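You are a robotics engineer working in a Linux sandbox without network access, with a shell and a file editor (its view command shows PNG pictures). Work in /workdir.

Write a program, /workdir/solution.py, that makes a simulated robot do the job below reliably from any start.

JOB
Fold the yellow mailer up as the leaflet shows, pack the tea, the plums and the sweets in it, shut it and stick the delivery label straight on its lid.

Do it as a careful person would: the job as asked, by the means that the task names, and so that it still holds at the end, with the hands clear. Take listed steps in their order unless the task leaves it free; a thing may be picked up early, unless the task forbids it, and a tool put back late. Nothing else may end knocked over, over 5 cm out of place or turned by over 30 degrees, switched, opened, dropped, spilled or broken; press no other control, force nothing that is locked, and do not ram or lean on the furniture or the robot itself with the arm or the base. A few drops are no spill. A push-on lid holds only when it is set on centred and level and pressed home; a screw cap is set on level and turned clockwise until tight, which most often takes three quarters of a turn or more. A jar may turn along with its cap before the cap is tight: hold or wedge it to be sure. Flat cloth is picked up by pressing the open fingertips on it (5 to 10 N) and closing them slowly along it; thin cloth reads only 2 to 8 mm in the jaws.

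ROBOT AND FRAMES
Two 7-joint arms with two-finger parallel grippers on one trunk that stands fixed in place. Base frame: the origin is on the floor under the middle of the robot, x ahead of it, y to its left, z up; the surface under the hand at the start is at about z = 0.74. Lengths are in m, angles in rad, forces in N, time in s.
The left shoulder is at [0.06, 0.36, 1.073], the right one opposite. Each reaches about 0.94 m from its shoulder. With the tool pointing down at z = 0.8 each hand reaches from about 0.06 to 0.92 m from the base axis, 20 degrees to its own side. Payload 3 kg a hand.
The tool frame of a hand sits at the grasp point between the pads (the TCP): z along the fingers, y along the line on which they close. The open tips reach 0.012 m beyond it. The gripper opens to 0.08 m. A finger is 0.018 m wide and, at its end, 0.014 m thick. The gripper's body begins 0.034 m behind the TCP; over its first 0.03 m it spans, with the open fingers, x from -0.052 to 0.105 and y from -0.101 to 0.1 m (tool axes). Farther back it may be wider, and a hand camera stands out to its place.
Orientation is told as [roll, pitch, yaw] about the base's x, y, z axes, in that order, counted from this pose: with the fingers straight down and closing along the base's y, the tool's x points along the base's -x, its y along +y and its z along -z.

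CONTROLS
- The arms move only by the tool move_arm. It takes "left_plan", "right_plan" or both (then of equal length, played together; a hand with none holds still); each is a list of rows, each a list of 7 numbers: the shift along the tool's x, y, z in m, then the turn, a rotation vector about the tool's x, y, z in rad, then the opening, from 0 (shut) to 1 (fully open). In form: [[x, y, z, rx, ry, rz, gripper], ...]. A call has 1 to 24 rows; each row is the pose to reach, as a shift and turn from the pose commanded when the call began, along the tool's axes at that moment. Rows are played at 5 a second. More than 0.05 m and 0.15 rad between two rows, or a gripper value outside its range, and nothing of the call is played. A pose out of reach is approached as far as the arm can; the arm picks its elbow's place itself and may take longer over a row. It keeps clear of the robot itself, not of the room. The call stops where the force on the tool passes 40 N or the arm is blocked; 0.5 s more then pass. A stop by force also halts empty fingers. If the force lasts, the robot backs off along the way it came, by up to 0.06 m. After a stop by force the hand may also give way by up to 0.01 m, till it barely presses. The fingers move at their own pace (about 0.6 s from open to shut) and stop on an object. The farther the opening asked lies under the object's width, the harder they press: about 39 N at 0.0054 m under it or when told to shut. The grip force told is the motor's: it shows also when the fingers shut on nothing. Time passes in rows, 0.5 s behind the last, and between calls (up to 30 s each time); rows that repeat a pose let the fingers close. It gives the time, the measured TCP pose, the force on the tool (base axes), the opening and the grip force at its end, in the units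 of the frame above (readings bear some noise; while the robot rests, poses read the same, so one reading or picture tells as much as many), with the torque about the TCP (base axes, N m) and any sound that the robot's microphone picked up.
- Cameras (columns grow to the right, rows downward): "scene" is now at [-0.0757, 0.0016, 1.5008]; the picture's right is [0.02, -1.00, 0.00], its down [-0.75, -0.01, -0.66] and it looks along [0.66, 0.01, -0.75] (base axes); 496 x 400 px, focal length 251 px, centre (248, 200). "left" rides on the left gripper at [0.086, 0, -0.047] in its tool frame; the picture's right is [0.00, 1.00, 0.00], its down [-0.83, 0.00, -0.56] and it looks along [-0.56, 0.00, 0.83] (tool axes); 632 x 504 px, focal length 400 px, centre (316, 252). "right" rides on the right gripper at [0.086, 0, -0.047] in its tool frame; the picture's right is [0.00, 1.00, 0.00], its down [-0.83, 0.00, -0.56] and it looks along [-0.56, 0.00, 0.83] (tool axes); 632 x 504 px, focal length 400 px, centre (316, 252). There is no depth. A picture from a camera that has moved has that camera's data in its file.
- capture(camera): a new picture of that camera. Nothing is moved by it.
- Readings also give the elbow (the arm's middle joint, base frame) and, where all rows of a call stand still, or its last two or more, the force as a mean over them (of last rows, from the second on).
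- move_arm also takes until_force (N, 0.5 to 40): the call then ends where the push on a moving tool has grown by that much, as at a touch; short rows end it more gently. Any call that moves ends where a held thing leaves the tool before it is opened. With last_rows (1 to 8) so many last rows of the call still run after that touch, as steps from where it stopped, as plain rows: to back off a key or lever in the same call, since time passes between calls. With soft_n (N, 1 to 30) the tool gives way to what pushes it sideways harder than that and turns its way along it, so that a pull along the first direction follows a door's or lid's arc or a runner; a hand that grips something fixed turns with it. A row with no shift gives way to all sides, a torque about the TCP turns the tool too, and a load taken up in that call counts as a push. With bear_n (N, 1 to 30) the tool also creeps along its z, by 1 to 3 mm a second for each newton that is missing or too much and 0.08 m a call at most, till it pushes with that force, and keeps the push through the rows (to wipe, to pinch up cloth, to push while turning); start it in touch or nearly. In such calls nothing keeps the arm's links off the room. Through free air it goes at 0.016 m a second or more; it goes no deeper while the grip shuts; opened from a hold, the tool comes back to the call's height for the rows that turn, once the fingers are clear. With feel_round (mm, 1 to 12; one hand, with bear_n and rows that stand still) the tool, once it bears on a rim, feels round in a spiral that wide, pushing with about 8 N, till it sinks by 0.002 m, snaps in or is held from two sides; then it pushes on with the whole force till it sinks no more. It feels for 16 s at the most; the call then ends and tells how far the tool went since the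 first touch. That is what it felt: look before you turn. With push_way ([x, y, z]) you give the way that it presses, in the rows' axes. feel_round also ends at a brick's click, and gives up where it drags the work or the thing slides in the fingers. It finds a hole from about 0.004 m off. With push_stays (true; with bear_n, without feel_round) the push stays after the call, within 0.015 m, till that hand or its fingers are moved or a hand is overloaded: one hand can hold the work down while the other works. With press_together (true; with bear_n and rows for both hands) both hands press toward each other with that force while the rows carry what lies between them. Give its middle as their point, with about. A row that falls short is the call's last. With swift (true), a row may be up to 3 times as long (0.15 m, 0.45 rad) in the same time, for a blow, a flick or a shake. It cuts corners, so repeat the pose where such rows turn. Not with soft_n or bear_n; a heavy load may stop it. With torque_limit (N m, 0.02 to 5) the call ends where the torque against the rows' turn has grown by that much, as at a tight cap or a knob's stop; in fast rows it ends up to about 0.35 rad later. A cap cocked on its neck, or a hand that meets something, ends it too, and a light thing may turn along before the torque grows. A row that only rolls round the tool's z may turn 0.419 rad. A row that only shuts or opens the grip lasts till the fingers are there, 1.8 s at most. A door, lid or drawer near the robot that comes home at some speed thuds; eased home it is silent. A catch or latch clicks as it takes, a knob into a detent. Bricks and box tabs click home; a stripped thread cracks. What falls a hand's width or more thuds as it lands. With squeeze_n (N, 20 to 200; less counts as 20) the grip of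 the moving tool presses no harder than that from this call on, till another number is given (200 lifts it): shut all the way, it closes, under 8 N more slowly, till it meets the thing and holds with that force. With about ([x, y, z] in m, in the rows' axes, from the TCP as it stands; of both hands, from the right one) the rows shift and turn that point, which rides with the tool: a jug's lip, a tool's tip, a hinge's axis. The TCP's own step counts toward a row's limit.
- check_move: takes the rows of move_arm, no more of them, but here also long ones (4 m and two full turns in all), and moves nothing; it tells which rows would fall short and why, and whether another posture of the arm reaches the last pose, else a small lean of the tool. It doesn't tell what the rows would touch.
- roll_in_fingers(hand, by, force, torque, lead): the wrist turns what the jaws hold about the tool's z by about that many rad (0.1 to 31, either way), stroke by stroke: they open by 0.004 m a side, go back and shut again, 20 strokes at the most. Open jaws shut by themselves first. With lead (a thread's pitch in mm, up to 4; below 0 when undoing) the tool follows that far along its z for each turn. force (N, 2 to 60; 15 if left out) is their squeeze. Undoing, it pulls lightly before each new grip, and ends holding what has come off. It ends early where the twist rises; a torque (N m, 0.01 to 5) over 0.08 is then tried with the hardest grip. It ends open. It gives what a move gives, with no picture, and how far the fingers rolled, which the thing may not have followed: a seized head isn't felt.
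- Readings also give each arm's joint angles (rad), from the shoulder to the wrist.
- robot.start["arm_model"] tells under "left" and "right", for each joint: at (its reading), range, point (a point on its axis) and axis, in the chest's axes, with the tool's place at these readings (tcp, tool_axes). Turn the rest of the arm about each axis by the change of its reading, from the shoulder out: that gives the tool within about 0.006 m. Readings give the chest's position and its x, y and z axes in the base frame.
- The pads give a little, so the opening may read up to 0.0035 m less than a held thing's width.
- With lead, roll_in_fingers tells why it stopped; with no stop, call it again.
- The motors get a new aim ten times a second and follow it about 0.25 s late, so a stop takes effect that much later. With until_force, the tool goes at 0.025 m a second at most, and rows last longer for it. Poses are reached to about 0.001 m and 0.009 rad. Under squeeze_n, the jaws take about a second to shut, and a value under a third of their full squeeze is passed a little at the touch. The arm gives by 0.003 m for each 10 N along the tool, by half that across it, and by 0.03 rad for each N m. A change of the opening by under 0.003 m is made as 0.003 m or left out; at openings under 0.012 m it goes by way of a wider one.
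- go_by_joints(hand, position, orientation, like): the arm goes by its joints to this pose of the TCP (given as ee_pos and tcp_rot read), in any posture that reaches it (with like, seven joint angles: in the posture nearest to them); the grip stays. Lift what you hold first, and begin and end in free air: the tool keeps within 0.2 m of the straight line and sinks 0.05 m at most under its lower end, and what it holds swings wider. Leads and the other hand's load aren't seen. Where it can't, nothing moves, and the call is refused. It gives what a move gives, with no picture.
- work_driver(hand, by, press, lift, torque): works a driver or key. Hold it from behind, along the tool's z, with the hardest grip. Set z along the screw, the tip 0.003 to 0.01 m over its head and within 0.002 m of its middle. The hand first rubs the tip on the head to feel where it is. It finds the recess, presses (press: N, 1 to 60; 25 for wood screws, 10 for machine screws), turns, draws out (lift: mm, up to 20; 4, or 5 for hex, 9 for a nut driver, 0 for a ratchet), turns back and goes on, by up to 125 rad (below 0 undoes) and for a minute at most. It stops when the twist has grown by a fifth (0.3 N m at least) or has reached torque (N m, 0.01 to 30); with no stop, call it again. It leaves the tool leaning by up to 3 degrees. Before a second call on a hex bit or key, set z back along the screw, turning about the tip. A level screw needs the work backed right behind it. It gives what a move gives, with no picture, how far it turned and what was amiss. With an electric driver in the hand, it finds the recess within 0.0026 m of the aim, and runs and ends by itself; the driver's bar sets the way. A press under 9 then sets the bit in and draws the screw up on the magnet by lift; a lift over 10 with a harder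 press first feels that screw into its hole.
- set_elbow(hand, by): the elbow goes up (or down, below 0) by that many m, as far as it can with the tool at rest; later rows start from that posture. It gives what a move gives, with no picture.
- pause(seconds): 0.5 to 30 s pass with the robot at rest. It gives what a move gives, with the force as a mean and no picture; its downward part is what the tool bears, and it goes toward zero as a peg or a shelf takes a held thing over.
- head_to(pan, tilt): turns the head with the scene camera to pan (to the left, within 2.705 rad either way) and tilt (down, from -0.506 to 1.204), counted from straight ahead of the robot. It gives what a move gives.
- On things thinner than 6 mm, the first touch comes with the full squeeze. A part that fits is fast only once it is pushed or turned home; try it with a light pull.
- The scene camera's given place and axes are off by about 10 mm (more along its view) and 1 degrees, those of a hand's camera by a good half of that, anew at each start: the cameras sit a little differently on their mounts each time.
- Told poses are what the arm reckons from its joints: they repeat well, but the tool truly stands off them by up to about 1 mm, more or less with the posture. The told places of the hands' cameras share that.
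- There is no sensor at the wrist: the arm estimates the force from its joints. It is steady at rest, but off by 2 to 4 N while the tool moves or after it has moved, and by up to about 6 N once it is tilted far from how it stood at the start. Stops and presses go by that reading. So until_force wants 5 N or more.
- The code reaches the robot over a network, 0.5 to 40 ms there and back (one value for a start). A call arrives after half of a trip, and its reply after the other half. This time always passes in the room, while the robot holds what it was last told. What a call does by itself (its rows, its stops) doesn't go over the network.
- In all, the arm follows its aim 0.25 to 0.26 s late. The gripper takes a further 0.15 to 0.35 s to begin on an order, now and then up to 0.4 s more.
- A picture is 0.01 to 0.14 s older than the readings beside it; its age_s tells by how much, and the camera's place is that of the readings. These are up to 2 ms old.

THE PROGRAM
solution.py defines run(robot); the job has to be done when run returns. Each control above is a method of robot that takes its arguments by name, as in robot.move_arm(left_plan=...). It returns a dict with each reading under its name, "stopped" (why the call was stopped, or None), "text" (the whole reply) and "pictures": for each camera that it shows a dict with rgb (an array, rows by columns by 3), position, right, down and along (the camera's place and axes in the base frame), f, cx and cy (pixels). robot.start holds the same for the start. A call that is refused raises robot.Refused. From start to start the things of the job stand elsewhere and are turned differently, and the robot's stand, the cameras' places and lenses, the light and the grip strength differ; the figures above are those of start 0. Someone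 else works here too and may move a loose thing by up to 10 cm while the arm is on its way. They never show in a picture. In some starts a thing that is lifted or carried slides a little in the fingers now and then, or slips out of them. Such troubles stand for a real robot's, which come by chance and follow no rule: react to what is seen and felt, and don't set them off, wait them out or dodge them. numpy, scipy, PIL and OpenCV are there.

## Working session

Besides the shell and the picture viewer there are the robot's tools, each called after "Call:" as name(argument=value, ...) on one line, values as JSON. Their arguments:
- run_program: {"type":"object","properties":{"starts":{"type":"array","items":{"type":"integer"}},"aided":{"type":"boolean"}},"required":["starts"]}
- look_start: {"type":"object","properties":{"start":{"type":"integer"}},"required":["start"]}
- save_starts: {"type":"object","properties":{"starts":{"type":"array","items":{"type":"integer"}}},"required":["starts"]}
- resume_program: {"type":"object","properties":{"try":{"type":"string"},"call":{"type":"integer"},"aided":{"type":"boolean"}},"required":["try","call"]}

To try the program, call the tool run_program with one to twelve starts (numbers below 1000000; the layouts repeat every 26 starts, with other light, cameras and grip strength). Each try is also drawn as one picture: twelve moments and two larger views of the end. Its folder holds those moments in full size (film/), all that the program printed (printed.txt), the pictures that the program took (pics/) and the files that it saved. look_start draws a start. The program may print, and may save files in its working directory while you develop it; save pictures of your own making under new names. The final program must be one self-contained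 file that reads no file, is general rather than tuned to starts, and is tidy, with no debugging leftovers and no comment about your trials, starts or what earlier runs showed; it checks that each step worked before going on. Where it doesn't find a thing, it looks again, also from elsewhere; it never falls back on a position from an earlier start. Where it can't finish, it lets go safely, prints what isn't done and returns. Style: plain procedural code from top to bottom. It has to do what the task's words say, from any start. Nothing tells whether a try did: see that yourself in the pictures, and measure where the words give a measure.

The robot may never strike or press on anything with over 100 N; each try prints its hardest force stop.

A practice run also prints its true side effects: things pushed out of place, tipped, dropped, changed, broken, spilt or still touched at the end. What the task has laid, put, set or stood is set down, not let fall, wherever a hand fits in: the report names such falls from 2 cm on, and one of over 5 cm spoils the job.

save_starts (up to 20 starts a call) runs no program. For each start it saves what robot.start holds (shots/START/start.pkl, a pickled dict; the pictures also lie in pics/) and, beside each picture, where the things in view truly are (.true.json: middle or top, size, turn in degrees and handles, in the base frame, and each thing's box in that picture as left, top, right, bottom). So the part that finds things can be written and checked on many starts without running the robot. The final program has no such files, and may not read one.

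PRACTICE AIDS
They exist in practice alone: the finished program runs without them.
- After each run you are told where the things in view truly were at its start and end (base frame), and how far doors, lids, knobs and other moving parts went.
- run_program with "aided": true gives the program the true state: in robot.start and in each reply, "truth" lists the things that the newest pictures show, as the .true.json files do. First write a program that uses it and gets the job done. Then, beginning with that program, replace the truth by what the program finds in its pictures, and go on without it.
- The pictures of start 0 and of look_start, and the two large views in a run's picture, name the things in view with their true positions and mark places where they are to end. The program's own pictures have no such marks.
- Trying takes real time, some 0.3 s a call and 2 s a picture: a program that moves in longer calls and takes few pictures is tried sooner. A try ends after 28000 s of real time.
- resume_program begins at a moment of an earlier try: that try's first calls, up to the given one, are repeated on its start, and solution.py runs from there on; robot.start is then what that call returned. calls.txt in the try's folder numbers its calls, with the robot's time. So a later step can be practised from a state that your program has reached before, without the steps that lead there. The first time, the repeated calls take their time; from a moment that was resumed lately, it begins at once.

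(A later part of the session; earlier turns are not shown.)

```bash
cd /workdir && cat dev/src/e_fold.py
```

```text
# ---------------------------------------------------------------- folding
# Poses are written for the right hand on the right half and mirrored by `side`.

def press_card(side, point, axes, width, force, doing='pressing'):
    """Pins the card to the table with both finger tips."""
    x, y = point
    tipped = max(0.1 - y, 0) * np.sin(world['folds']['rock'] * DEG)
    move(side, pose_at(side, (x, y, 0.10), axes, width), pose_at(side, (x, y, 0.025 + tipped), axes, width))
    resync(side)
    move(side, pose_at(side, (x, y, 0.012), axes, width), step=0.004)
    check(feel(side, pose_at(side, (x, y, -0.003), axes, width), step=0.001), 'the card was not felt')
    bear_down(side, force, doing)
    world['folds']['rock'] = 0


def hold_flap(side):
    if world['doing'][side] != 'holding the flap':
        press_card(side, (0.18, 0), tool_axes(0, (18, 0)), FULL, 25, 'holding the flap')


def drag_mailer(goal):
    """Slides the flat blank toward `goal` under the finger tips of both hands, which keep aside from the feeder."""
    start = world['mailer']
    change = vec(*(goal - start)[:2], wrap(goal[2] - start[2]))
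    line = way(-90 - (start[2] + change[2] / 2) / DEG)
    axes = {side: tool_axes(-90 * side, (8, -10 * side)) for side in HAND}

    def contact(side, aside):
        return vec(0, 0.015) + (side * 0.11 - aside) * line

    def cramped(aside):
        camera = np.array([placed(vec(*contact(1, aside), 0), start + change * part)[:2] for part in (0, 0.4, 0.8, 1.15)]) - vec(0, 0.085)
        gap = np.linalg.norm(camera[:, None] - feeder_points(), axis=2).min()
        return max(0.075 - gap, 0) + 0.1 * aside + (room(contact(-1, aside), vec(0, 0, 0), BLANK)[0, 0] > -0.015)

    aside = min((0, 0.02, 0.04, 0.06), key=cramped)

    def tips(side, part):
        return placed(vec(*contact(side, aside), 0), start + change * part)

    def above(side, height):
        return tips(side, 0) + UP * (TIP + height), axes[side], 0

    stop = move_both({side: [above(side, 0.09), above(side, 0.025)] for side in HAND})
    check(not stop, stop)
    for side in HAND:
        resync(side)
        move(side, above(side, 0.010), step=0.005)
        check(feel(side, above(side, -0.002)), 'the blank was not felt')
    low = {side: aim(side)[0] - UP * 0.0028 - tips(side, 0) for side in HAND}
    count = int(max(np.linalg.norm(tips(side, 1.15) - tips(side, 0)) for side in HAND) / 0.006) + 2
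    move_both({side: [(low[side] + tips(side, part), axes[side], 0) for part in [0, 0, *np.linspace(0, 1.15, count)]]
               for side in HAND}, ease=False)
    world['mailer'] = goal
    move_both({side: [shifted(aim(side), UP * 0.01), shifted(aim(side), UP * 0.09)] for side in HAND})
    park_both()
    look('rock')


def bring_to_edge():
    """Drags the blank till its front wall overhangs the table's edge."""
    goal = world['edge place']
    for _ in range(16):
        overhang = world['edge'] - in_base([(-0.08, -0.119, 0), (0.08, -0.119, 0)])[:, 0]
        if abs(overhang - OVERHANG).max() < 0.008 and abs(world['mailer'][1] - goal[1]) < 0.025:
            return
        places = best_route(goal)[0]
        clear_way(places)
        ahead = places - places[0]
        straight = ahead[-1, :2] * np.linspace(0, 1, len(ahead))[:, None]
        beyond = (abs(ahead[:, 2]) > 35 * DEG) | (np.linalg.norm(ahead[:, :2], axis=1) > 0.13)
        beyond[9:] |= abs(ahead[:, :2] - straight).max() > 0.01
        drag_mailer(places[max(np.append(beyond, True).argmax() - 1, 1)])
    raise Failed('the blank could not be brought to the edge of the table')


def pinch_front_wall(side, angle, x=0.06):
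    """Holds the mailer by its front wall, which then stands at `angle`."""
    axes = turned(vec(90 - angle, 0, 0) * DEG) @ tool_axes(0, (15, 0))
    grip = vec(x, -0.058, HALF_CARD) + 0.036 * vec(0, -way(angle)[0], way(angle)[1])
    move(side, pose_at(side, grip - axes[:, 2] * 0.055 + UP * 0.02, axes, 0.06), pose_at(side, grip - axes[:, 2] * 0.035, axes, 0.06))
    resync(side)
    move(side, pose_at(side, grip, axes, 0.06), step=0.01)
    set_width(side, 0, squeeze_n=60)
    note('pinched front', side)
    check(0.001 < reading(side, 'opening') < 0.008, 'the front wall was not gripped')


def let_go(side, width=0.04, height=0.06):
    set_width(side, width)
    move(side, shifted(aim(side), -aim(side)[1][:, 2] * height), step=0.02)
    resync(side)


def lift_front_edge(side, x, crease, angles, spare, dwell):
    """A pad gets under the overhanging front edge and carries it round the crease at y = `crease`."""
    reach = 0.119 + crease

    def at(angle, gap=0.0):
        lean = np.interp(angle, [0, 15, 55, 75], [22, 28, 28, 15])
        width = np.interp(angle, [45, 80], [FULL, 0.03])
        slope = max(angle, 90 - lean)
        edge = vec(0, crease, HALF_CARD) + reach * vec(0, -way(angle)[0], way(angle)[1])
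        edge -= HALF_CARD * vec(0, way(angle)[1], way(angle)[0])
        tip = edge + 0.014 * vec(0, way(slope)[0], -way(slope)[1]) - gap * vec(0, *way(lean))
        return pose_at(side, tip + vec(x, 0, 0), tool_axes(0, (8, -lean)), width, (0, width / 2, TIP))

    start = at(angles[0], 0.008)
    move(side, shifted(start, UP * 0.10), shifted(start, -start[1][:, 2] * 0.03))
    resync(side)
    move(side, start, at(angles[0]), step=0.006)
    for chunk in np.array_split(angles, 3):
        move(side, *[at(angle) for angle in chunk], ease=False)
        note('edge %d' % chunk[-1], side)
    wait(dwell)
    back = [at(angle) for angle in angles[::-1] if angle > spare]
    move(side, *back, at(spare, 0.01), shifted(at(spare, 0.02), UP * 0.04), step=0.015, ease=False)
    resync(side)


def wing_stroke(side, rest, top):
    """Poses in which the right hand's rear pad carries the lid wing round the back crease."""
    stroke = []
    for angle in np.concatenate([np.arange(rest, rest + 24, 3), np.arange(rest + 24, top + 1, 4)]):
        bent = {'back': angle, 'lid': 7 * min(1, (angle - rest) / 24)}
        axes, shift = panel_places(bent)['wing', 1]
        edge, slope = axes @ vec(0.108, 0.217, 0) + shift, angle + bent['lid']
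        ramp = np.interp(slope, [35, 60], [20, 0])
        lean = np.interp(slope, [15, 60, 100], [12, 25, 35])
        bearing = np.interp(slope, [35, 80], [71, 90])
        tool = tool_axes(bearing - 90, ramp * way(bearing) + vec(lean, 0))
        point = edge - 0.018 * vec(0, *way(max(slope, 90 - ramp)))
        width = np.interp(slope, [45, 90], [FULL, 0.04])
        stroke.append((pose_at(side, point, tool, width, (0, -width / 2, TIP)), bent))
    return stroke


def sweep_wing(side, rest, top, dwell):
    path = [pose for pose, _ in wing_stroke(side, rest, top)]
    frame = about_z(world['mailer'][2])
    back, out = frame @ vec(side * 0.004, 0.012, 0), frame @ vec(side * 0.07, 0, 0)
    move(side, shifted(path[0], back + out + UP * 0.06), shifted(path[0], back + out))
    resync(side)
    move(side, shifted(path[0], back), path[0], step=0.01)
    for chunk in np.array_split(range(len(path)), 3):
        move(side, *[path[i] for i in chunk], ease=False)
        note('wing', side)
    wait(dwell)
    move(side, *path[-2:10:-2], shifted(path[11], back), shifted(path[11], back + out))
    resync(side)


def slide_mailer(goal):
    """Slides the mailer to `goal` by its front wall; the other hand then holds it down there."""
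    side = world['edge hand']
    park(side)
    pinch_front_wall(side, world['folds']['front'], 0.075)
    park(-side, goal)
    start, held = world['mailer'], aim(side)
    turn = about_z(wrap(goal[2] - start[2]))
    move(side, (vec(*goal[:2], 0) + turn @ (held[0] - vec(*start[:2], 0)) + UP * 0.001, turn @ held[1], 0), step=0.012)
    world['mailer'] = goal
    look()
    hold_flap(-side)
    let_go(side)
    park(side)
    look('front')
    check(np.linalg.norm((world['mailer'] - goal) * vec(1, 1, 0.2)) < 0.025, 'the mailer did not slide along')


def crease_back_wall():
    side = world['edge hand']
    bring_to_edge()
    press_card(-side, (0.06, 0.072), tool_axes(-90, (0, 35)), 0.05, 22)
    lift_front_edge(side, 0.03, 0.058, np.arange(0, 55, 2), 8, 5)
    park_both()
    look('back', 'rock')
    check(world['folds']['back'] > 12, 'the back crease did not take')


def raise_front_wall():
    """Raises the front wall at the table's edge and slides the mailer back onto the table."""
    side, folds = world['edge hand'], world['folds']
    if folds['front'] < 55:
        bring_to_edge()
    press_card(-side, (0.055, -0.002), tool_axes(-90, (0, 23)), 0.06, 27)
    look()
    if folds['front'] < 55:
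        lift_front_edge(side, 0.075, -0.058, np.concatenate([np.arange(0, 24, 3), np.arange(24, 135, 6)]), 55, 12)
        park(side)
        look('front')
        check(folds['front'] > 55, 'the front wall did not stay up')
    slide_mailer(world['wing place'])


def raise_back_wall():
    side, folds = world['wing hand'], world['folds']
    if folds['back'] < 55:
        hold_flap(-side)
        park(side)
        sweep_wing(side, folds['back'] + 2, 130, 12)
        park(side)
        look('back', 'lid')
        check(folds['back'] > 55, 'the back wall did not stay up')
    if np.linalg.norm((world['mailer'] - world['work place']) * vec(1, 1, 0.2)) > 0.012:
        slide_mailer(world['work place'])


def ear_place(end, wall, ear, radius, height):
    """Point on an ear's outer face at `height` along the wall, and that face's outward normal; end is -1 at the front."""
    up = vec(0, end * way(wall)[0], way(wall)[1])
    inward = vec(0, -end * way(wall)[1], way(wall)[0])
    along = vec(way(ear)[0], 0, 0) + inward * way(ear)[1]
    normal = vec(way(ear)[1], 0, 0) - inward * way(ear)[0]
    return vec(0.095, end * 0.058, HALF_CARD) + up * height + along * radius + normal * HALF_CARD, normal


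def ear_stroke(side, end, rest):
    """Poses that sweep an ear round to its wall, which gives way as it is pushed.
    At the back the hand swings round with the ear, so that its body keeps clear of the lid."""
    stroke = []
    knots = [-20, 10, 50, 70, 90, 110, 140, 170]
    for ear in [-25] + list(range(0, 161, 10)):
        wall = rest + np.interp(ear, [-25, 0, 20, 50, 90, 150], [0, 4, 14, 12, 4, -4])
        if end > 0:
            camera = np.interp(ear, knots, [-10, -10, -35, -48, -62, -75, -90, -90])
            lean = (np.interp(ear, knots, [38, 36, 34, 26, 16, 8, 0, 0]), np.interp(ear, knots, [-6, 0, 0, 0, -2, -3, -8, -10]))
            width, tip = np.interp(ear, knots, [0.08, 0.08, 0.07, 0.05, 0.04, 0.04, 0.04, 0.04]), 0.028
        else:
            camera, lean = 0, (0, -8)
            width, tip = np.interp(ear, [30, 80, 100], [0.04, 0.022, 0.012]), np.interp(ear, [30, 70], [0.022, 0.029])
        height = np.interp(ear, [40, 90], [0.04, 0.03])
        point, normal = ear_place(end, wall, ear, np.interp(ear, [0, 90, 150], [0.042, 0.036, 0.038]), height)
        point[2] = tip
        axes = tool_axes(camera, lean)
        facing = np.clip(3 * axes.T @ -unit(normal * vec(1, 1, 0)), -1, 1)
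        spot = (0.009 * facing[0], -width / 2 if end > 0 else width / 2 + 0.014 * max(0, facing[1]), TIP)
        stroke.append((pose_at(side, point, axes, width, spot), wall, ear))
    return stroke


def fold_ear(side, end, rest):
    path = [pose for pose, _, _ in ear_stroke(side, end, rest)]
    out = about_z(world['mailer'][2]) @ vec(side * 0.06, 0, 0)
    move(side, shifted(path[0], out + UP * 0.06), shifted(path[0], out * (end > 0) + UP * 0.02), path[0])
    resync(side)
    move(side, *path[:5], step=0.01)
    note('ear 30', side)
    move(side, *path[5:11], step=0.01)
    note('ear 90', side)
    move(side, *path[11:], step=0.01)
    note('ear over', side)
    if side > 0:
        wait(0.7)       # ears that splay out would wedge the first side flap down
    move(side, *path[-2:7:-1], shifted(path[8], out / 3 + UP * 0.02), shifted(path[8], out + UP * 0.07), step=0.02)
    note('ear rest', side)


def fold_ears(side):
    ears = {1: ('back ear', side), -1: ('front ear', side)}
    if world['doing'][-side] != 'holding the flap':
        park_both()
        hold_flap(-side)
        look()
    prepare_to_lean(side)
    for end, ear in ears.items():
        if world['folds'][ear] < 70:
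            move(side, pose_at(side, (0.22, 0.06 * end, 0.12), tool_axes(0, (15 + 15 * end, 0)), FULL))
            fold_ear(side, end, 72)
    park(side)
    look('front', 'back', *ears.values())
    check(min(world['folds'][ear] for ear in ears.values()) > 70, 'an ear sprang back')


def flap_pose(side, x, z, lean, width, back=0.0, y=-0.008):
    """The outer finger's pad, `back` from its tip, at (x, z); the fingers close across the side wall."""
    return pose_at(side, (x, y, z), tool_axes(-90, (lean, 0)), width, (0, -width / 2, TIP - back))


def turned_pose(pose, point, rotvec):
    """A pose turned about a line; both are given in the mailer's frame."""
    turn, centre = turned(about_z(world['mailer'][2]) @ rotvec), in_base(point)
    return centre + turn @ (pose[0] - centre), turn @ pose[1], pose[2]


def gripped_flap(side, outer, inner, width=0.0):
    """The fingers on the inner wall, with the outer and the inner wall at these angles to the table."""
    x, z = vec(0.098, HALF_CARD) + 0.061 * way(outer) + 0.007 * way(outer + 10) + 0.033 * way(inner)
    return pose_at(side, (x, -0.015, z), tool_axes(-90, (90 - inner, 0)), width)


def lift_flap(side, foot):
    """The other hand, which grips the front wall, tips the mailer about x = -`foot`, so that a pad gets under the flap.
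    The flap is then carried up till it lies between the fingers."""
    def under(angle, gap=0.0):
        x, z = vec(0.098 + gap, HALF_CARD) + 0.129 * way(angle) + HALF_CARD * way(angle - 90)
        return flap_pose(side, x, z, np.interp(angle, [18, 42], [25, 38]), np.interp(angle, [27, 42], [FULL, 0.03]), 0.02, -0.015)

    level = aim(-side)
    move(-side, turned_pose(level, (-side * foot, 0, 0), vec(0, -side * 0.033 / (0.2275 + foot), 0)), step=0.004, turn=0.02)
    note('tipped', side)
    start = under(13, 0.012)
    move(side, shifted(start, UP * 0.09), shifted(start, -start[1][:, 2] * 0.03))
    resync(side)
    move(side, start, under(13), step=0.006)
    move(-side, shifted(level, -UP * 0.001), step=0.004, turn=0.02)
    note('under', side)
    move(side, *[under(angle) for angle in range(15, 43, 3)], ease=False)
    note('flap 42', side)
    move(side, gripped_flap(side, 28, 50, 0.016), step=0.004, turn=0.03)
    note('flap up', side)


def bend_flap(side, start):
    """Pinches the inner wall, which stands at the angles `start`, and creases it inward; then it creases the outer wall."""
    def bend(*corners):
        steps = [vec(*a) + (vec(*b) - a) * part for a, b in zip(corners, corners[1:]) for part in (0.25, 0.5, 0.75, 1)]
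        move(side, *[gripped_flap(side, *angles) for angles in steps], ease=False)

    set_width(side, 0)
    check(0.001 < reading(side, 'opening') < 0.008, 'the side flap was not gripped')
    bend(start, (52, 62), (76, 82))
    note('raised', side)
    bend((76, 82), (50, 56), (28, 50))
    note('down', side)
    bend((28, 50), (16, 58), (12, 82), (12, 108))
    note('bent', side)
    wait(4)
    bend((12, 108), (45, 110), (76, 114))
    note('up', side)
    wait(5)
    bend((76, 114), (44, 92))
    let_go(side, 0.03, 0.05)
    note('flap rest', side)


def raise_side_wall(side, foot):
    outer = world['folds']['outer', side]
    start = outer, outer + world['folds']['inner', side]
    if start[1] < 45:
        lift_flap(side, foot)
        start = 28, 50
    else:
        grip = gripped_flap(side, *start, 0.05)
        move(side, shifted(grip, -grip[1][:, 2] * 0.06 + UP * 0.03), shifted(grip, -grip[1][:, 2] * 0.04))
        resync(side)
        move(side, grip, step=0.01)
    bend_flap(side, start)


def half_level(side, width):
    """A pose halfway between the view pose and those in which the hand lies level."""
    return pose_at(side, (0.23, -0.04, 0.18), tool_axes(-90, (40, 0)), width)


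def ear_hold_pose(side, height, width, x=0.102, y=0.0):
    """A hand lying nearly level, the sides of its finger tips on the top edges of both ears."""
    return pose_at(side, (x, y, height), tool_axes(180, (78, 0)), width, (-0.009, 0, 0.003))


def draw_walls_upright(side):
    """Bears on the two ears of one side and shuts the fingers, which draws the front and back walls upright."""
    move(side, half_level(side, FULL), ear_hold_pose(side, 0.125, FULL, 0.16), ear_hold_pose(side, 0.085, FULL, 0.135))
    resync(side)
    for y, widths in [(0.004, [FULL, 0.07, 0.06, 0.05, 0.04]), (0, [FULL, 0.07, 0.06, 0.05, 0.04, 0.047])]:
        move(side, shifted(aim(side), UP * (TABLE + 0.085 - aim(side)[0][2])), step=0.01)
        move(side, ear_hold_pose(side, 0.072, FULL, y=y), step=0.015)
        note('B hover', side)
        check(feel(side, ear_hold_pose(side, 0.052, FULL, y=y), step=0.001), 'the ears were not felt')
        top = spot_now(side, (-0.009, 0, 0.003))[2]
        for index, width in enumerate(widths):
            done = min(index / 4, 1)
            pose = ear_hold_pose(side, top - 0.006 - 0.0062 * done, width, y=y * (1 - done))
            move(side, pose, pose)
        note('B bite', side)
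        if y:
            wait(3)
    bear_down(side, 22)
    note('B hold', side)
    look('front', 'back')
    check(min(world['folds']['front'], world['folds']['back']) > 83, 'the walls were not drawn upright')


def roll_side_wall(side):
    """The inner finger carries the inner wall round and down while the outer finger holds the outer wall upright.
    Where the inner wall leans in already, the fingers come in lower."""
    def through(*corners, **options):
        move(side, *[flap_pose(side, *corner) for corner in corners], **options)

    low, high = (0.04, 0.04) if world['folds']['inner', side] > 58 else (0.058, 0.071)
    through((0.25, 0.12, 30, 0.06), (0.248, low, 30, 0.06))
    resync(side)
    note('corner', side)
    through((0.227, low, 30, 0.06), (0.18, high, 30, 0.06), (0.135, high, 30, 0.06), step=0.008)
    note('outer up', side)
    through((0.128, 0.046, 34, 0.06), (0.113, 0.044, 34, 0.06), step=0.005, turn=0.07, until_force=13)
    note('beside', side)
    through((0.0985, 0.047, 30, 0.045), step=0.005, turn=0.07)
    note('level', side)
    through((0.0985, 0.048, 0, 0.04), step=0.005, turn=0.07)
    note('t0', side)
    through((0.0985, 0.039, 0, 0.034), (0.0985, 0.03, 0, 0.025), step=0.004)
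    note('z30', side)
    through((0.1005, 0.026, 0, 0.018), step=0.002)


def seat_tabs(side):
    """Pinches the double wall flat, keeps the inner pad against it and presses the ridge with the palm till the tabs click."""
    def straddle(x, z, width=0.02):
        return pose_at(side, (x, -0.008, z), tool_axes(-90), width)

    def press(x, force):
        move(side, straddle(x, 0.012), step=0.0012)
        note('press1 ' + dev_tab(side), side)
        lack = np.clip((force - reading(side, 'force')[2]) * GIVE, 0, 0.005)
        move(side, *[straddle(x, 0.012 - lack)] * 4, step=0.0008)
        note('press2 %.1f ' % (lack * 1000) + dev_tab(side), side)

    middle, world['heard'] = 0.094, ''
    move(side, straddle(middle, 0.021, 0.018), step=0.002)
    move(side, straddle(middle, 0.011, 0.018), step=0.0012)
    note('press0 ' + dev_tab(side), side)
    for push in (0.0085, 0.0085, 0.0075, 0.0095, 0.007):
        if 'click' in world['heard']:
            break
        move(side, straddle(middle, 0.0205, 0.018), step=0.002)
        set_width(side, 0, squeeze_n=60)
        middle = spot_now(side)[0]
        note('pinch %.4f ' % middle + dev_tab(side), side)
        set_width(side, 0.02)
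        move(side, straddle(middle + push, 0.0195), step=0.002)
        note('out ' + dev_tab(side), side)
        press(middle + push, 33)
    if 'click' in world['heard']:
        move(side, straddle(middle, 0.02), step=0.002)
        note('eased ' + dev_tab(side), side)
        press(middle, 32)
    move(side, straddle(middle, 0.022, 0.024), straddle(middle, 0.03, 0.024), straddle(middle, 0.09, 0.024), step=0.01)
    note('rolled ' + dev_tab(side), side)
    check('click' in world['heard'], 'the tabs did not click home')


def fold_side_wall(side):
    """For the first side wall the other hand holds the front and back walls upright; for the second the front wall will do."""
    folds, stage, wall = world['folds'], world['side walls'], [(name, side) for name in ('outer', 'inner', 'top')]
    second = stage[-side] == 'latched'
    if world['doing'][-side] != 'parked' or world['doing'][side] != 'parked':
        park_both()
        look()
    if stage[side] == 'creased' and folds['outer', side] < 37:
        stage[side] = 'flat'
    if stage[side] == 'flat' or (stage[side] == 'creased' and second):
        prepare_to_lean(side)
        pinch_front_wall(-side, 88 if second else 72, 0.069 if second else 0.06)
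    if stage[side] == 'flat':
        raise_side_wall(side, 0.0995 if second else 0.2275)
        if not second:
            let_go(-side)
            park(-side)
            folds['front'] = 72
        park(side)
        look(*wall[:2])
        check(folds[wall[0]] > 30 and folds[wall[1]] > 25, 'the side flap did not stay up')
        stage[side] = 'creased'
    if stage[side] == 'creased':
        if not second:
            prepare_to_lean(side)
            draw_walls_upright(-side)
        roll_side_wall(side)
        seat_tabs(side)
        stage[side] = 'latched'
        if second:
            let_go(-side, 0.03)
        park_both()
    folds.update(dict.fromkeys(['front', 'back', ('front ear', side), ('back ear', side), *wall], 89))
    look(wall[0])
    if folds['outer', side] < 80:
        stage[side], folds['top', side] = 'creased', 45
        raise Failed('the side wall sprang open')
```

```bash
cd /workdir && cat dev/src/f_pack.py dev/src/g_shut.py
```

```text
# ---------------------------------------------------------------- packing
# The left hand handles the cartons.

FLOOR = 0.003           # the top of the mailer's base
BITE = 0.007            # so much of a carton's height is gripped, which keeps the palm over the walls
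BERTHS = {'tea': -0.039, 'plums': 0.041, 'sweets': 0.002}


def at_height(pose, height, width=None):
    """A pose with the finger tips that high over the table."""
    return shifted(pose, UP * (TABLE + TIP + height - pose[0][2]), width)


def round_the_lid(pose):
    """The pose, moved far enough to the left for the hand to pass the lid."""
    x, y, z = in_mailer(pose[0])
    return in_base((min(x, -0.29) if world['folds']['back'] > 45 else x, y, z)), pose[1], pose[2]


def seek_carton(name):
    """Looks for a carton from two places high over the table."""
    for x, aside in [(0.42, 0.3), (0.52, 0.1)]:
        high = vec(x, min(world['mailer'][1] + aside, 0.5), TABLE + 0.42), tool_axes(180, (15, 0)), FULL
        move(-1, at_height(aim(-1), 0.36), high)
        place = find_carton(name, [take_view('scene'), take_view('left')])
        if place is not None:
            world['cartons'][name] = place
            return
    raise Failed('the %s was not seen' % name)


def carton_grip(name, place, bearing):
    """The open fingers round a carton. Near the shoulder the wrist has to lean away from it."""
    width, _, height = CARTONS[name]
    outward = place[:2] - SHOULDERS[-1]
    lean = np.interp(np.linalg.norm(outward), [0.21, 0.31], [22, 0])
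    axes = tool_axes(bearing, lean * unit(outward))
    tips = vec(*place[:2] + 0.006 * way(bearing), TABLE + height - BITE - width / 2 * abs(axes[2, 1]))
    return tips - TIP * axes[:, 2], axes, width + 0.016


def stand_over(name):
    """Lowers the open hand toward a carton and looks at it again at each stage. Returns the pose that grips it."""
    bearing = 135
    for _ in range(8):
        place, (position, axes, _) = world['cartons'][name], aim(-1)
        bearing += wrap(place[2] / DEG + 90 - bearing, 180)
        grip = carton_grip(name, place, bearing)
        off, height = np.linalg.norm((position - grip[0])[:2]), position[2] - grip[0][2]
        over = off < 0.015 and height < 0.08 and np.linalg.norm(turn_of(grip[1] @ axes.T)) < 0.3
        if over and height < 0.03:
            return grip
        hover = shifted(grip, UP * (0.025 if over else 0.07), FULL)
        if height > 0.08:
            move(-1, round_the_lid(at_height(hover, max(0.13, height))), round_the_lid(at_height(hover, 0.13)), hover)
        else:
            move(-1, shifted(aim(-1), UP * max(hover[0][2] - position[2], 0)), hover)
        place = find_carton(name, [take_view('left')])
        if place is None:
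            move(-1, round_the_lid(at_height(hover, 0.13)))
            seek_carton(name)
        else:
            world['cartons'][name] = place
        dev_carton(name)
    raise Failed('the %s could not be made out' % name)


def carry(*path, **options):
    move(-1, *path, **options)
    check(reading(-1, 'opening') > 0.015, 'the carton slipped out of the fingers')


def pick_carton(name):
    """Lifts a carton off the table. Returns the pose in which it was gripped."""
    grip = stand_over(name)
    move(-1, shifted(grip, UP * 0.018))
    resync(-1)
    check(not feel(-1, grip, force=8, step=0.004), 'the fingers met something beside the %s' % name)
    set_width(-1, 0, squeeze_n=20)
    note('gripped ' + name, -1)
    check(abs(reading(-1, 'opening') - CARTONS[name][0]) < 0.007, 'the %s was not gripped' % name)
    carry(shifted(aim(-1), UP * 0.01), at_height(aim(-1), 0.052), step=0.02)
    return grip


def set_aside(name, grip, zones):
    """Carries the held carton to the nearest bare spot outside the zones and sets it down."""
    def distance_to(points):
        return np.linalg.norm(world['bare'][:, None] - np.reshape(points, (-1, 2)), axis=2).min(1)

    place, radius = world['cartons'][name], distance_to(SHOULDERS[-1])
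    others = [world['cartons'][other][:2] for other in CARTONS if other != name]
    spare = np.min([room_outside(zones, world['bare']) - 0.07, distance_to(others) - 0.115, radius - 0.34, 0.75 - radius,
                    distance_to(world['leaflet']) - 0.15, distance_to(world['label'][:2]) - 0.25], 0)
    spot = world['bare'][(distance_to(place[:2]) - 30 * np.minimum(spare, 0)).argmin()]
    down = shifted(grip, (*spot - place[:2], 0), 0)
    carry(at_height(down, 0.052), shifted(down, UP * 0.015), step=0.03)
    feel(-1, shifted(down, -UP * 0.002), step=0.0015)
    world['cartons'][name] = vec(*spot, place[2])
    let_go(-1, CARTONS[name][0] + 0.012)
    park(-1)


def clear_way(places):
    """Moves the cartons that lie on the blank's way, or where the hands will work, to bare spots."""
    zones = [(np.vstack([places, route(world['edge place'], world['wing place'])]), BLANK),
             (world['wing place'], wing_zones(world['wing hand'])[0]),
             (route(world['wing place'], world['work place']), TRAY), (world['work place'], LOW_WORK)]
    for name in CARTONS:
        if room_outside(zones, world['cartons'][name][:2]) < 0.05:
            set_aside(name, pick_carton(name), zones)


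def in_tray(x, height, width, y=-0.002):
    """The finger tips across the tray; higher up they keep farther from the lid."""
    return pose_at(-1, (-x, np.interp(height, [0.088, 0.095], [y, -0.025]), height), tool_axes(-90), width)


def is_packed(name):
    """Looks down into the tray for the carton's colour."""
    move(-1, in_tray(0, 0.12, FULL))
    view = take_view('left')
    inside = painted(view, [placed(block((0.17, 0.1, 0), 0.025), world['mailer'])]) & ~view['hidden']
    lit = view['value'] > 0.55 * np.median(view['value'][inside])
    share = opened((colour_map(view, name) > 0.55) & lit, 3)[inside].mean()
    log('   share', name, round(share, 3))
    return share > 0.05


def offset_in_fingers(name):
    """How far the middle of the held carton lies beyond the finger tips, by where its near end is seen."""
    _, length, height = CARTONS[name]
    view, tips = take_view('left'), spot_now(-1)
    for pixels in blobs(opened((colour_map(view, name) > 0.55) & ~view['hidden'], 7), 3000)[:1]:
        return np.percentile(in_mailer(on_plane(view, pixels, tips[2] + BITE - height))[:, 1], 0.3) + length / 2 - tips[1]
    return 0.006


def lower_into_tray(name):
    """Carries the held carton over its berth, allows for how it has slid in the fingers, and sets it down."""
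    width, _, height = CARTONS[name]
    x, low = BERTHS[name], FLOOR + (CARTONS['tea'][2] + 0.002 if name == 'sweets' else height - BITE)
    carry(round_the_lid(aim(-1)), at_height(in_tray(-0.27, 0.096, 0), 0.052), in_tray(-0.22, 0.096, 0), in_tray(x, 0.096, 0), step=0.04)
    resync(-1)
    y = np.clip(0.003 - offset_in_fingers(name), -0.022, 0.002)
    log('   in hand', round(y * 1000, 1))
    carry(in_tray(x, 0.088, 0, y), in_tray(x, low + 0.016, 0, y), step=0.012)
    feel(-1, in_tray(x, low - 0.001, 0, y), step=0.0015)
    note('down ' + name, -1)
    set_width(-1, width + 0.005)
    move(-1, shifted(aim(-1), UP * 0.012), in_tray(x, 0.088, width + 0.005, y), in_tray(x, 0.11, width + 0.005), step=0.02)


def spread_cartons():
    """Pushes the first two cartons apart with the backs of the fingers."""
    x = BERTHS['sweets']
    move(-1, in_tray(x, 0.096, 0), in_tray(x, 0.088, 0), in_tray(x, 0.056, 0), step=0.02)
    if not feel(-1, in_tray(x, 0.020, 0), force=8, step=0.003):
        move_both({-1: [in_tray(x, 0.020, width) for width in (0.014, 0.021, 0.028, 0.028, 0.022)]})
    note('spread', -1)
    move(-1, *[in_tray(x, height, aim(-1)[2]) for height in (0.088, 0.096, 0.12)], step=0.02)


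def pack_carton(name):
    beside = in_tray(-0.27, 0.13, FULL)
    if world['failures']:
        move(-1, beside)
    if not (world['failures'] and is_packed(name)):
        if world['failures']:
            move(-1, beside)
        grip = pick_carton(name)
        if grip[1][2, 2] > -np.cos(3 * DEG):
            set_aside(name, grip, [(world['mailer'], LOW_WORK)])
            pick_carton(name)
        lower_into_tray(name)
        check(is_packed(name), 'the %s is not in the mailer' % name)
    dev_packed()
    if name == 'plums':
        spread_cartons()
    move(-1, beside)
    if name == 'sweets':
        park(-1)
        look()


# ---------------------------------------------------------------- shutting

def ridge_pose(side, x, height):
    """A level hand with the lower edges of its finger tips at `x` and `height`."""
    return pose_at(side, (x, -0.012, height), tool_axes(180, (85, 0)), 0.06, (-0.009, 0, TIP))


def hold_ridge(side):
    """Bears on the top of a finished side wall, clear of the lid."""
    if world['doing'][side] == 'holding the ridge':
        return
    park_both()
    move(side, half_level(side, 0.06), ridge_pose(side, 0.14, 0.125), ridge_pose(side, 0.115, 0.085))
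    resync(side)
    move(side, ridge_pose(side, 0.11, 0.073), ridge_pose(side, 0.0935, 0.071), step=0.012)
    check(feel(side, ridge_pose(side, 0.0935, 0.055), step=0.001), 'the side wall was not felt')
    bear_down(side, 24, 'holding the ridge')
    look()


def wing_pose(side, wing):
    """A level hand whose front finger has carried the lid wing round to `wing`; the rear finger backs the lid at the end."""
    lid = np.interp(wing, [-20, 0, 20, 50, 90], [0, 3, 10, 8, 0])
    axes, shift = panel_places({'back': 89, 'lid': lid, ('wing', 1): wing})['wing', 1]
    point = axes @ vec(0.0875 + np.interp(wing, [110, 160], [0.04, 0.034]), 0.168, 0) + shift
    width = max(0.0625 - point[1] + np.interp(wing, [110, 150], [0.012, 0]), 0.04 * (wing < 110))
    return pose_at(side, point, tool_axes(180, (80, 0)), width,
                   (0, -width / 2 - 0.014 * np.clip(3 * way(wing)[0], 0, 1), TIP))


def fold_wing(side):
    hold_ridge(-side)
    path = [wing_pose(side, wing) for wing in [-20, *range(0, 161, 10), 165]]
    out = about_z(world['mailer'][2]) @ vec(side * 0.06, 0, 0)
    move(side, half_level(side, 0.04), shifted(path[0], out + UP * 0.03), shifted(path[0], out / 2))
    resync(side)
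    move(side, *path[:5], step=0.01)
    note('wing 30', side)
    move(side, *path[5:11], step=0.01)
    note('wing 90', side)
    move(side, *path[11:], path[-1], step=0.01)
    note('wing over', side)
    wait(2)
    move(side, *path[-2:7:-1], shifted(path[8], out), step=0.02)
    park(side)
    look('lid', ('wing', side))
    check(world['folds']['wing', side] > 84, 'a wing of the lid sprang back')


def tuck_point(lid, tuck, radius, face=HALF_CARD):
    axes, shift = panel_places({'back': 89, 'lid': lid, 'tuck': tuck})['tuck']
    return axes @ vec(0.01, 0.230 + radius, face) + shift


def pinched_tuck(side, lid, tuck, width=0.0, radius=0.033):
    return pose_at(side, tuck_point(lid, tuck, radius), tool_axes(0, (0, 1 - lid - tuck)), width)


def crease_tuck(side):
    """Pinches the tuck flap from above and bends it forward."""
    above = pinched_tuck(side, 0, 0, 0.04, 0.12)
    move(side, shifted(aim(side), UP * (above[0] - aim(side)[0])), above, pinched_tuck(side, 0, 0, 0.04, 0.07))
    resync(side)
    move(side, pinched_tuck(side, 0, 0, 0.04), step=0.012)
    set_width(side, 0, squeeze_n=60)
    note('tuck pinched', side)
    check(0.001 < reading(side, 'opening') < 0.008, 'the tuck flap was not gripped')
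    move(side, *[pinched_tuck(side, -min(10, tuck / 3), tuck) for tuck in range(5, 41, 5)], ease=False)
    note('tuck 40', side)
    move(side, *[pinched_tuck(side, -10, tuck) for tuck in range(45, 81, 5)], ease=False)
    note('tuck 80', side)
    wait(3)
    move(side, *[pinched_tuck(side, lid, tuck) for lid, tuck in [(-7, 70), (-3, 56), (0, 42)]], ease=False)
    let_go(side, 0.04, 0.045)
    note('tuck rest', side)


def lid_point(lid, radius):
    axes, shift = panel_places({'back': 89, 'lid': lid})['lid']
    return axes @ vec(0.01, 0.118 + radius, 0) + shift


def tucking_pose(side, lid, tuck, radius):
    """The front pad lies on the outside of the tuck flap; the rear finger closes in on the lid as the corner sharpens."""
    front, rear = tuck_point(lid, tuck, radius, 0), lid_point(lid, 0.06)
    chord = rear - front
    lean = np.interp(tuck, [60, 108], [-35, -np.arctan2(chord[2], chord[1]) / DEG])
    width = np.interp(tuck, [92, 108], [FULL, np.linalg.norm(chord)])
    return pose_at(side, front, tool_axes(0, (0, lean)), width, (0, width / 2, TIP))


def lid_pose(side, lid, radius, width, lean=0):
    """The rear finger's tip on the lid, `radius` from its hinge."""
    return pose_at(side, lid_point(lid, radius), tool_axes(0, (0, lean)), width, (0, -width / 2, TIP))


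TUCKING = [(0, 20, 0.045), (0, 42, 0.045), (8, 58, 0.044), (16, 76, 0.042), (26, 92, 0.04), (38, 104, 0.036), (48, 112, 0.032),
           (58, 112, 0.029), (70, 110, 0.027)]


def tuck_lid_in(side):
    """Curls the tuck flap in while the lid comes down, and pushes the lid on till the flap is inside the front wall."""
    lid, tuck = world['folds']['lid'], world['folds']['tuck']
    path = [tucking_pose(side, max(state[0], lid * (lid > 15)), max(state[1], tuck - 22), state[2]) for state in TUCKING]
    move(side, shifted(path[0], UP * 0.03), path[0])
    resync(side)
    for index in range(1, len(path), 2):
        move(side, *path[index:index + 2], step=0.007, ease=False)
        note('tucking %s' % (TUCKING[index + 1],), side)
    move(side, *[lid_pose(side, 71, 0.06, width, -9) for width in (0.055, 0.063, 0.071, FULL, FULL)], ease=False)
    note('on lid', side)
    move(side, lid_pose(side, 80, 0.06, FULL, -8), lid_pose(side, 92, 0.06, FULL, -3), step=0.002, ease=False)
    note('92', side)
    move(side, shifted(aim(side), UP * 0.04), step=0.01)
    note('off', side)


def press_lid_home(side):
    set_width(side, 0.012)
    move(side, lid_pose(side, 62, 0.085, 0.012))
    move(side, lid_pose(side, 70, 0.085, 0.012), lid_pose(side, 82, 0.085, 0.012), step=0.01)
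    feel(side, lid_pose(side, 98, 0.085, 0.012), force=15, step=0.0012)
    note('home', side)
    wait(5)
    draw_back(side)


def shut_lid():
    folds = world['folds']
    if folds['lid'] < 65:
        hold_ridge(1)
        if folds['tuck'] < 30:
            crease_tuck(-1)
            folds['tuck'] = 42
        tuck_lid_in(-1)
    press_lid_home(-1)
    park_both()
    folds['tuck'] = 90
    look('lid')
    check(folds['lid'] > 86, 'the lid did not stay shut')
```

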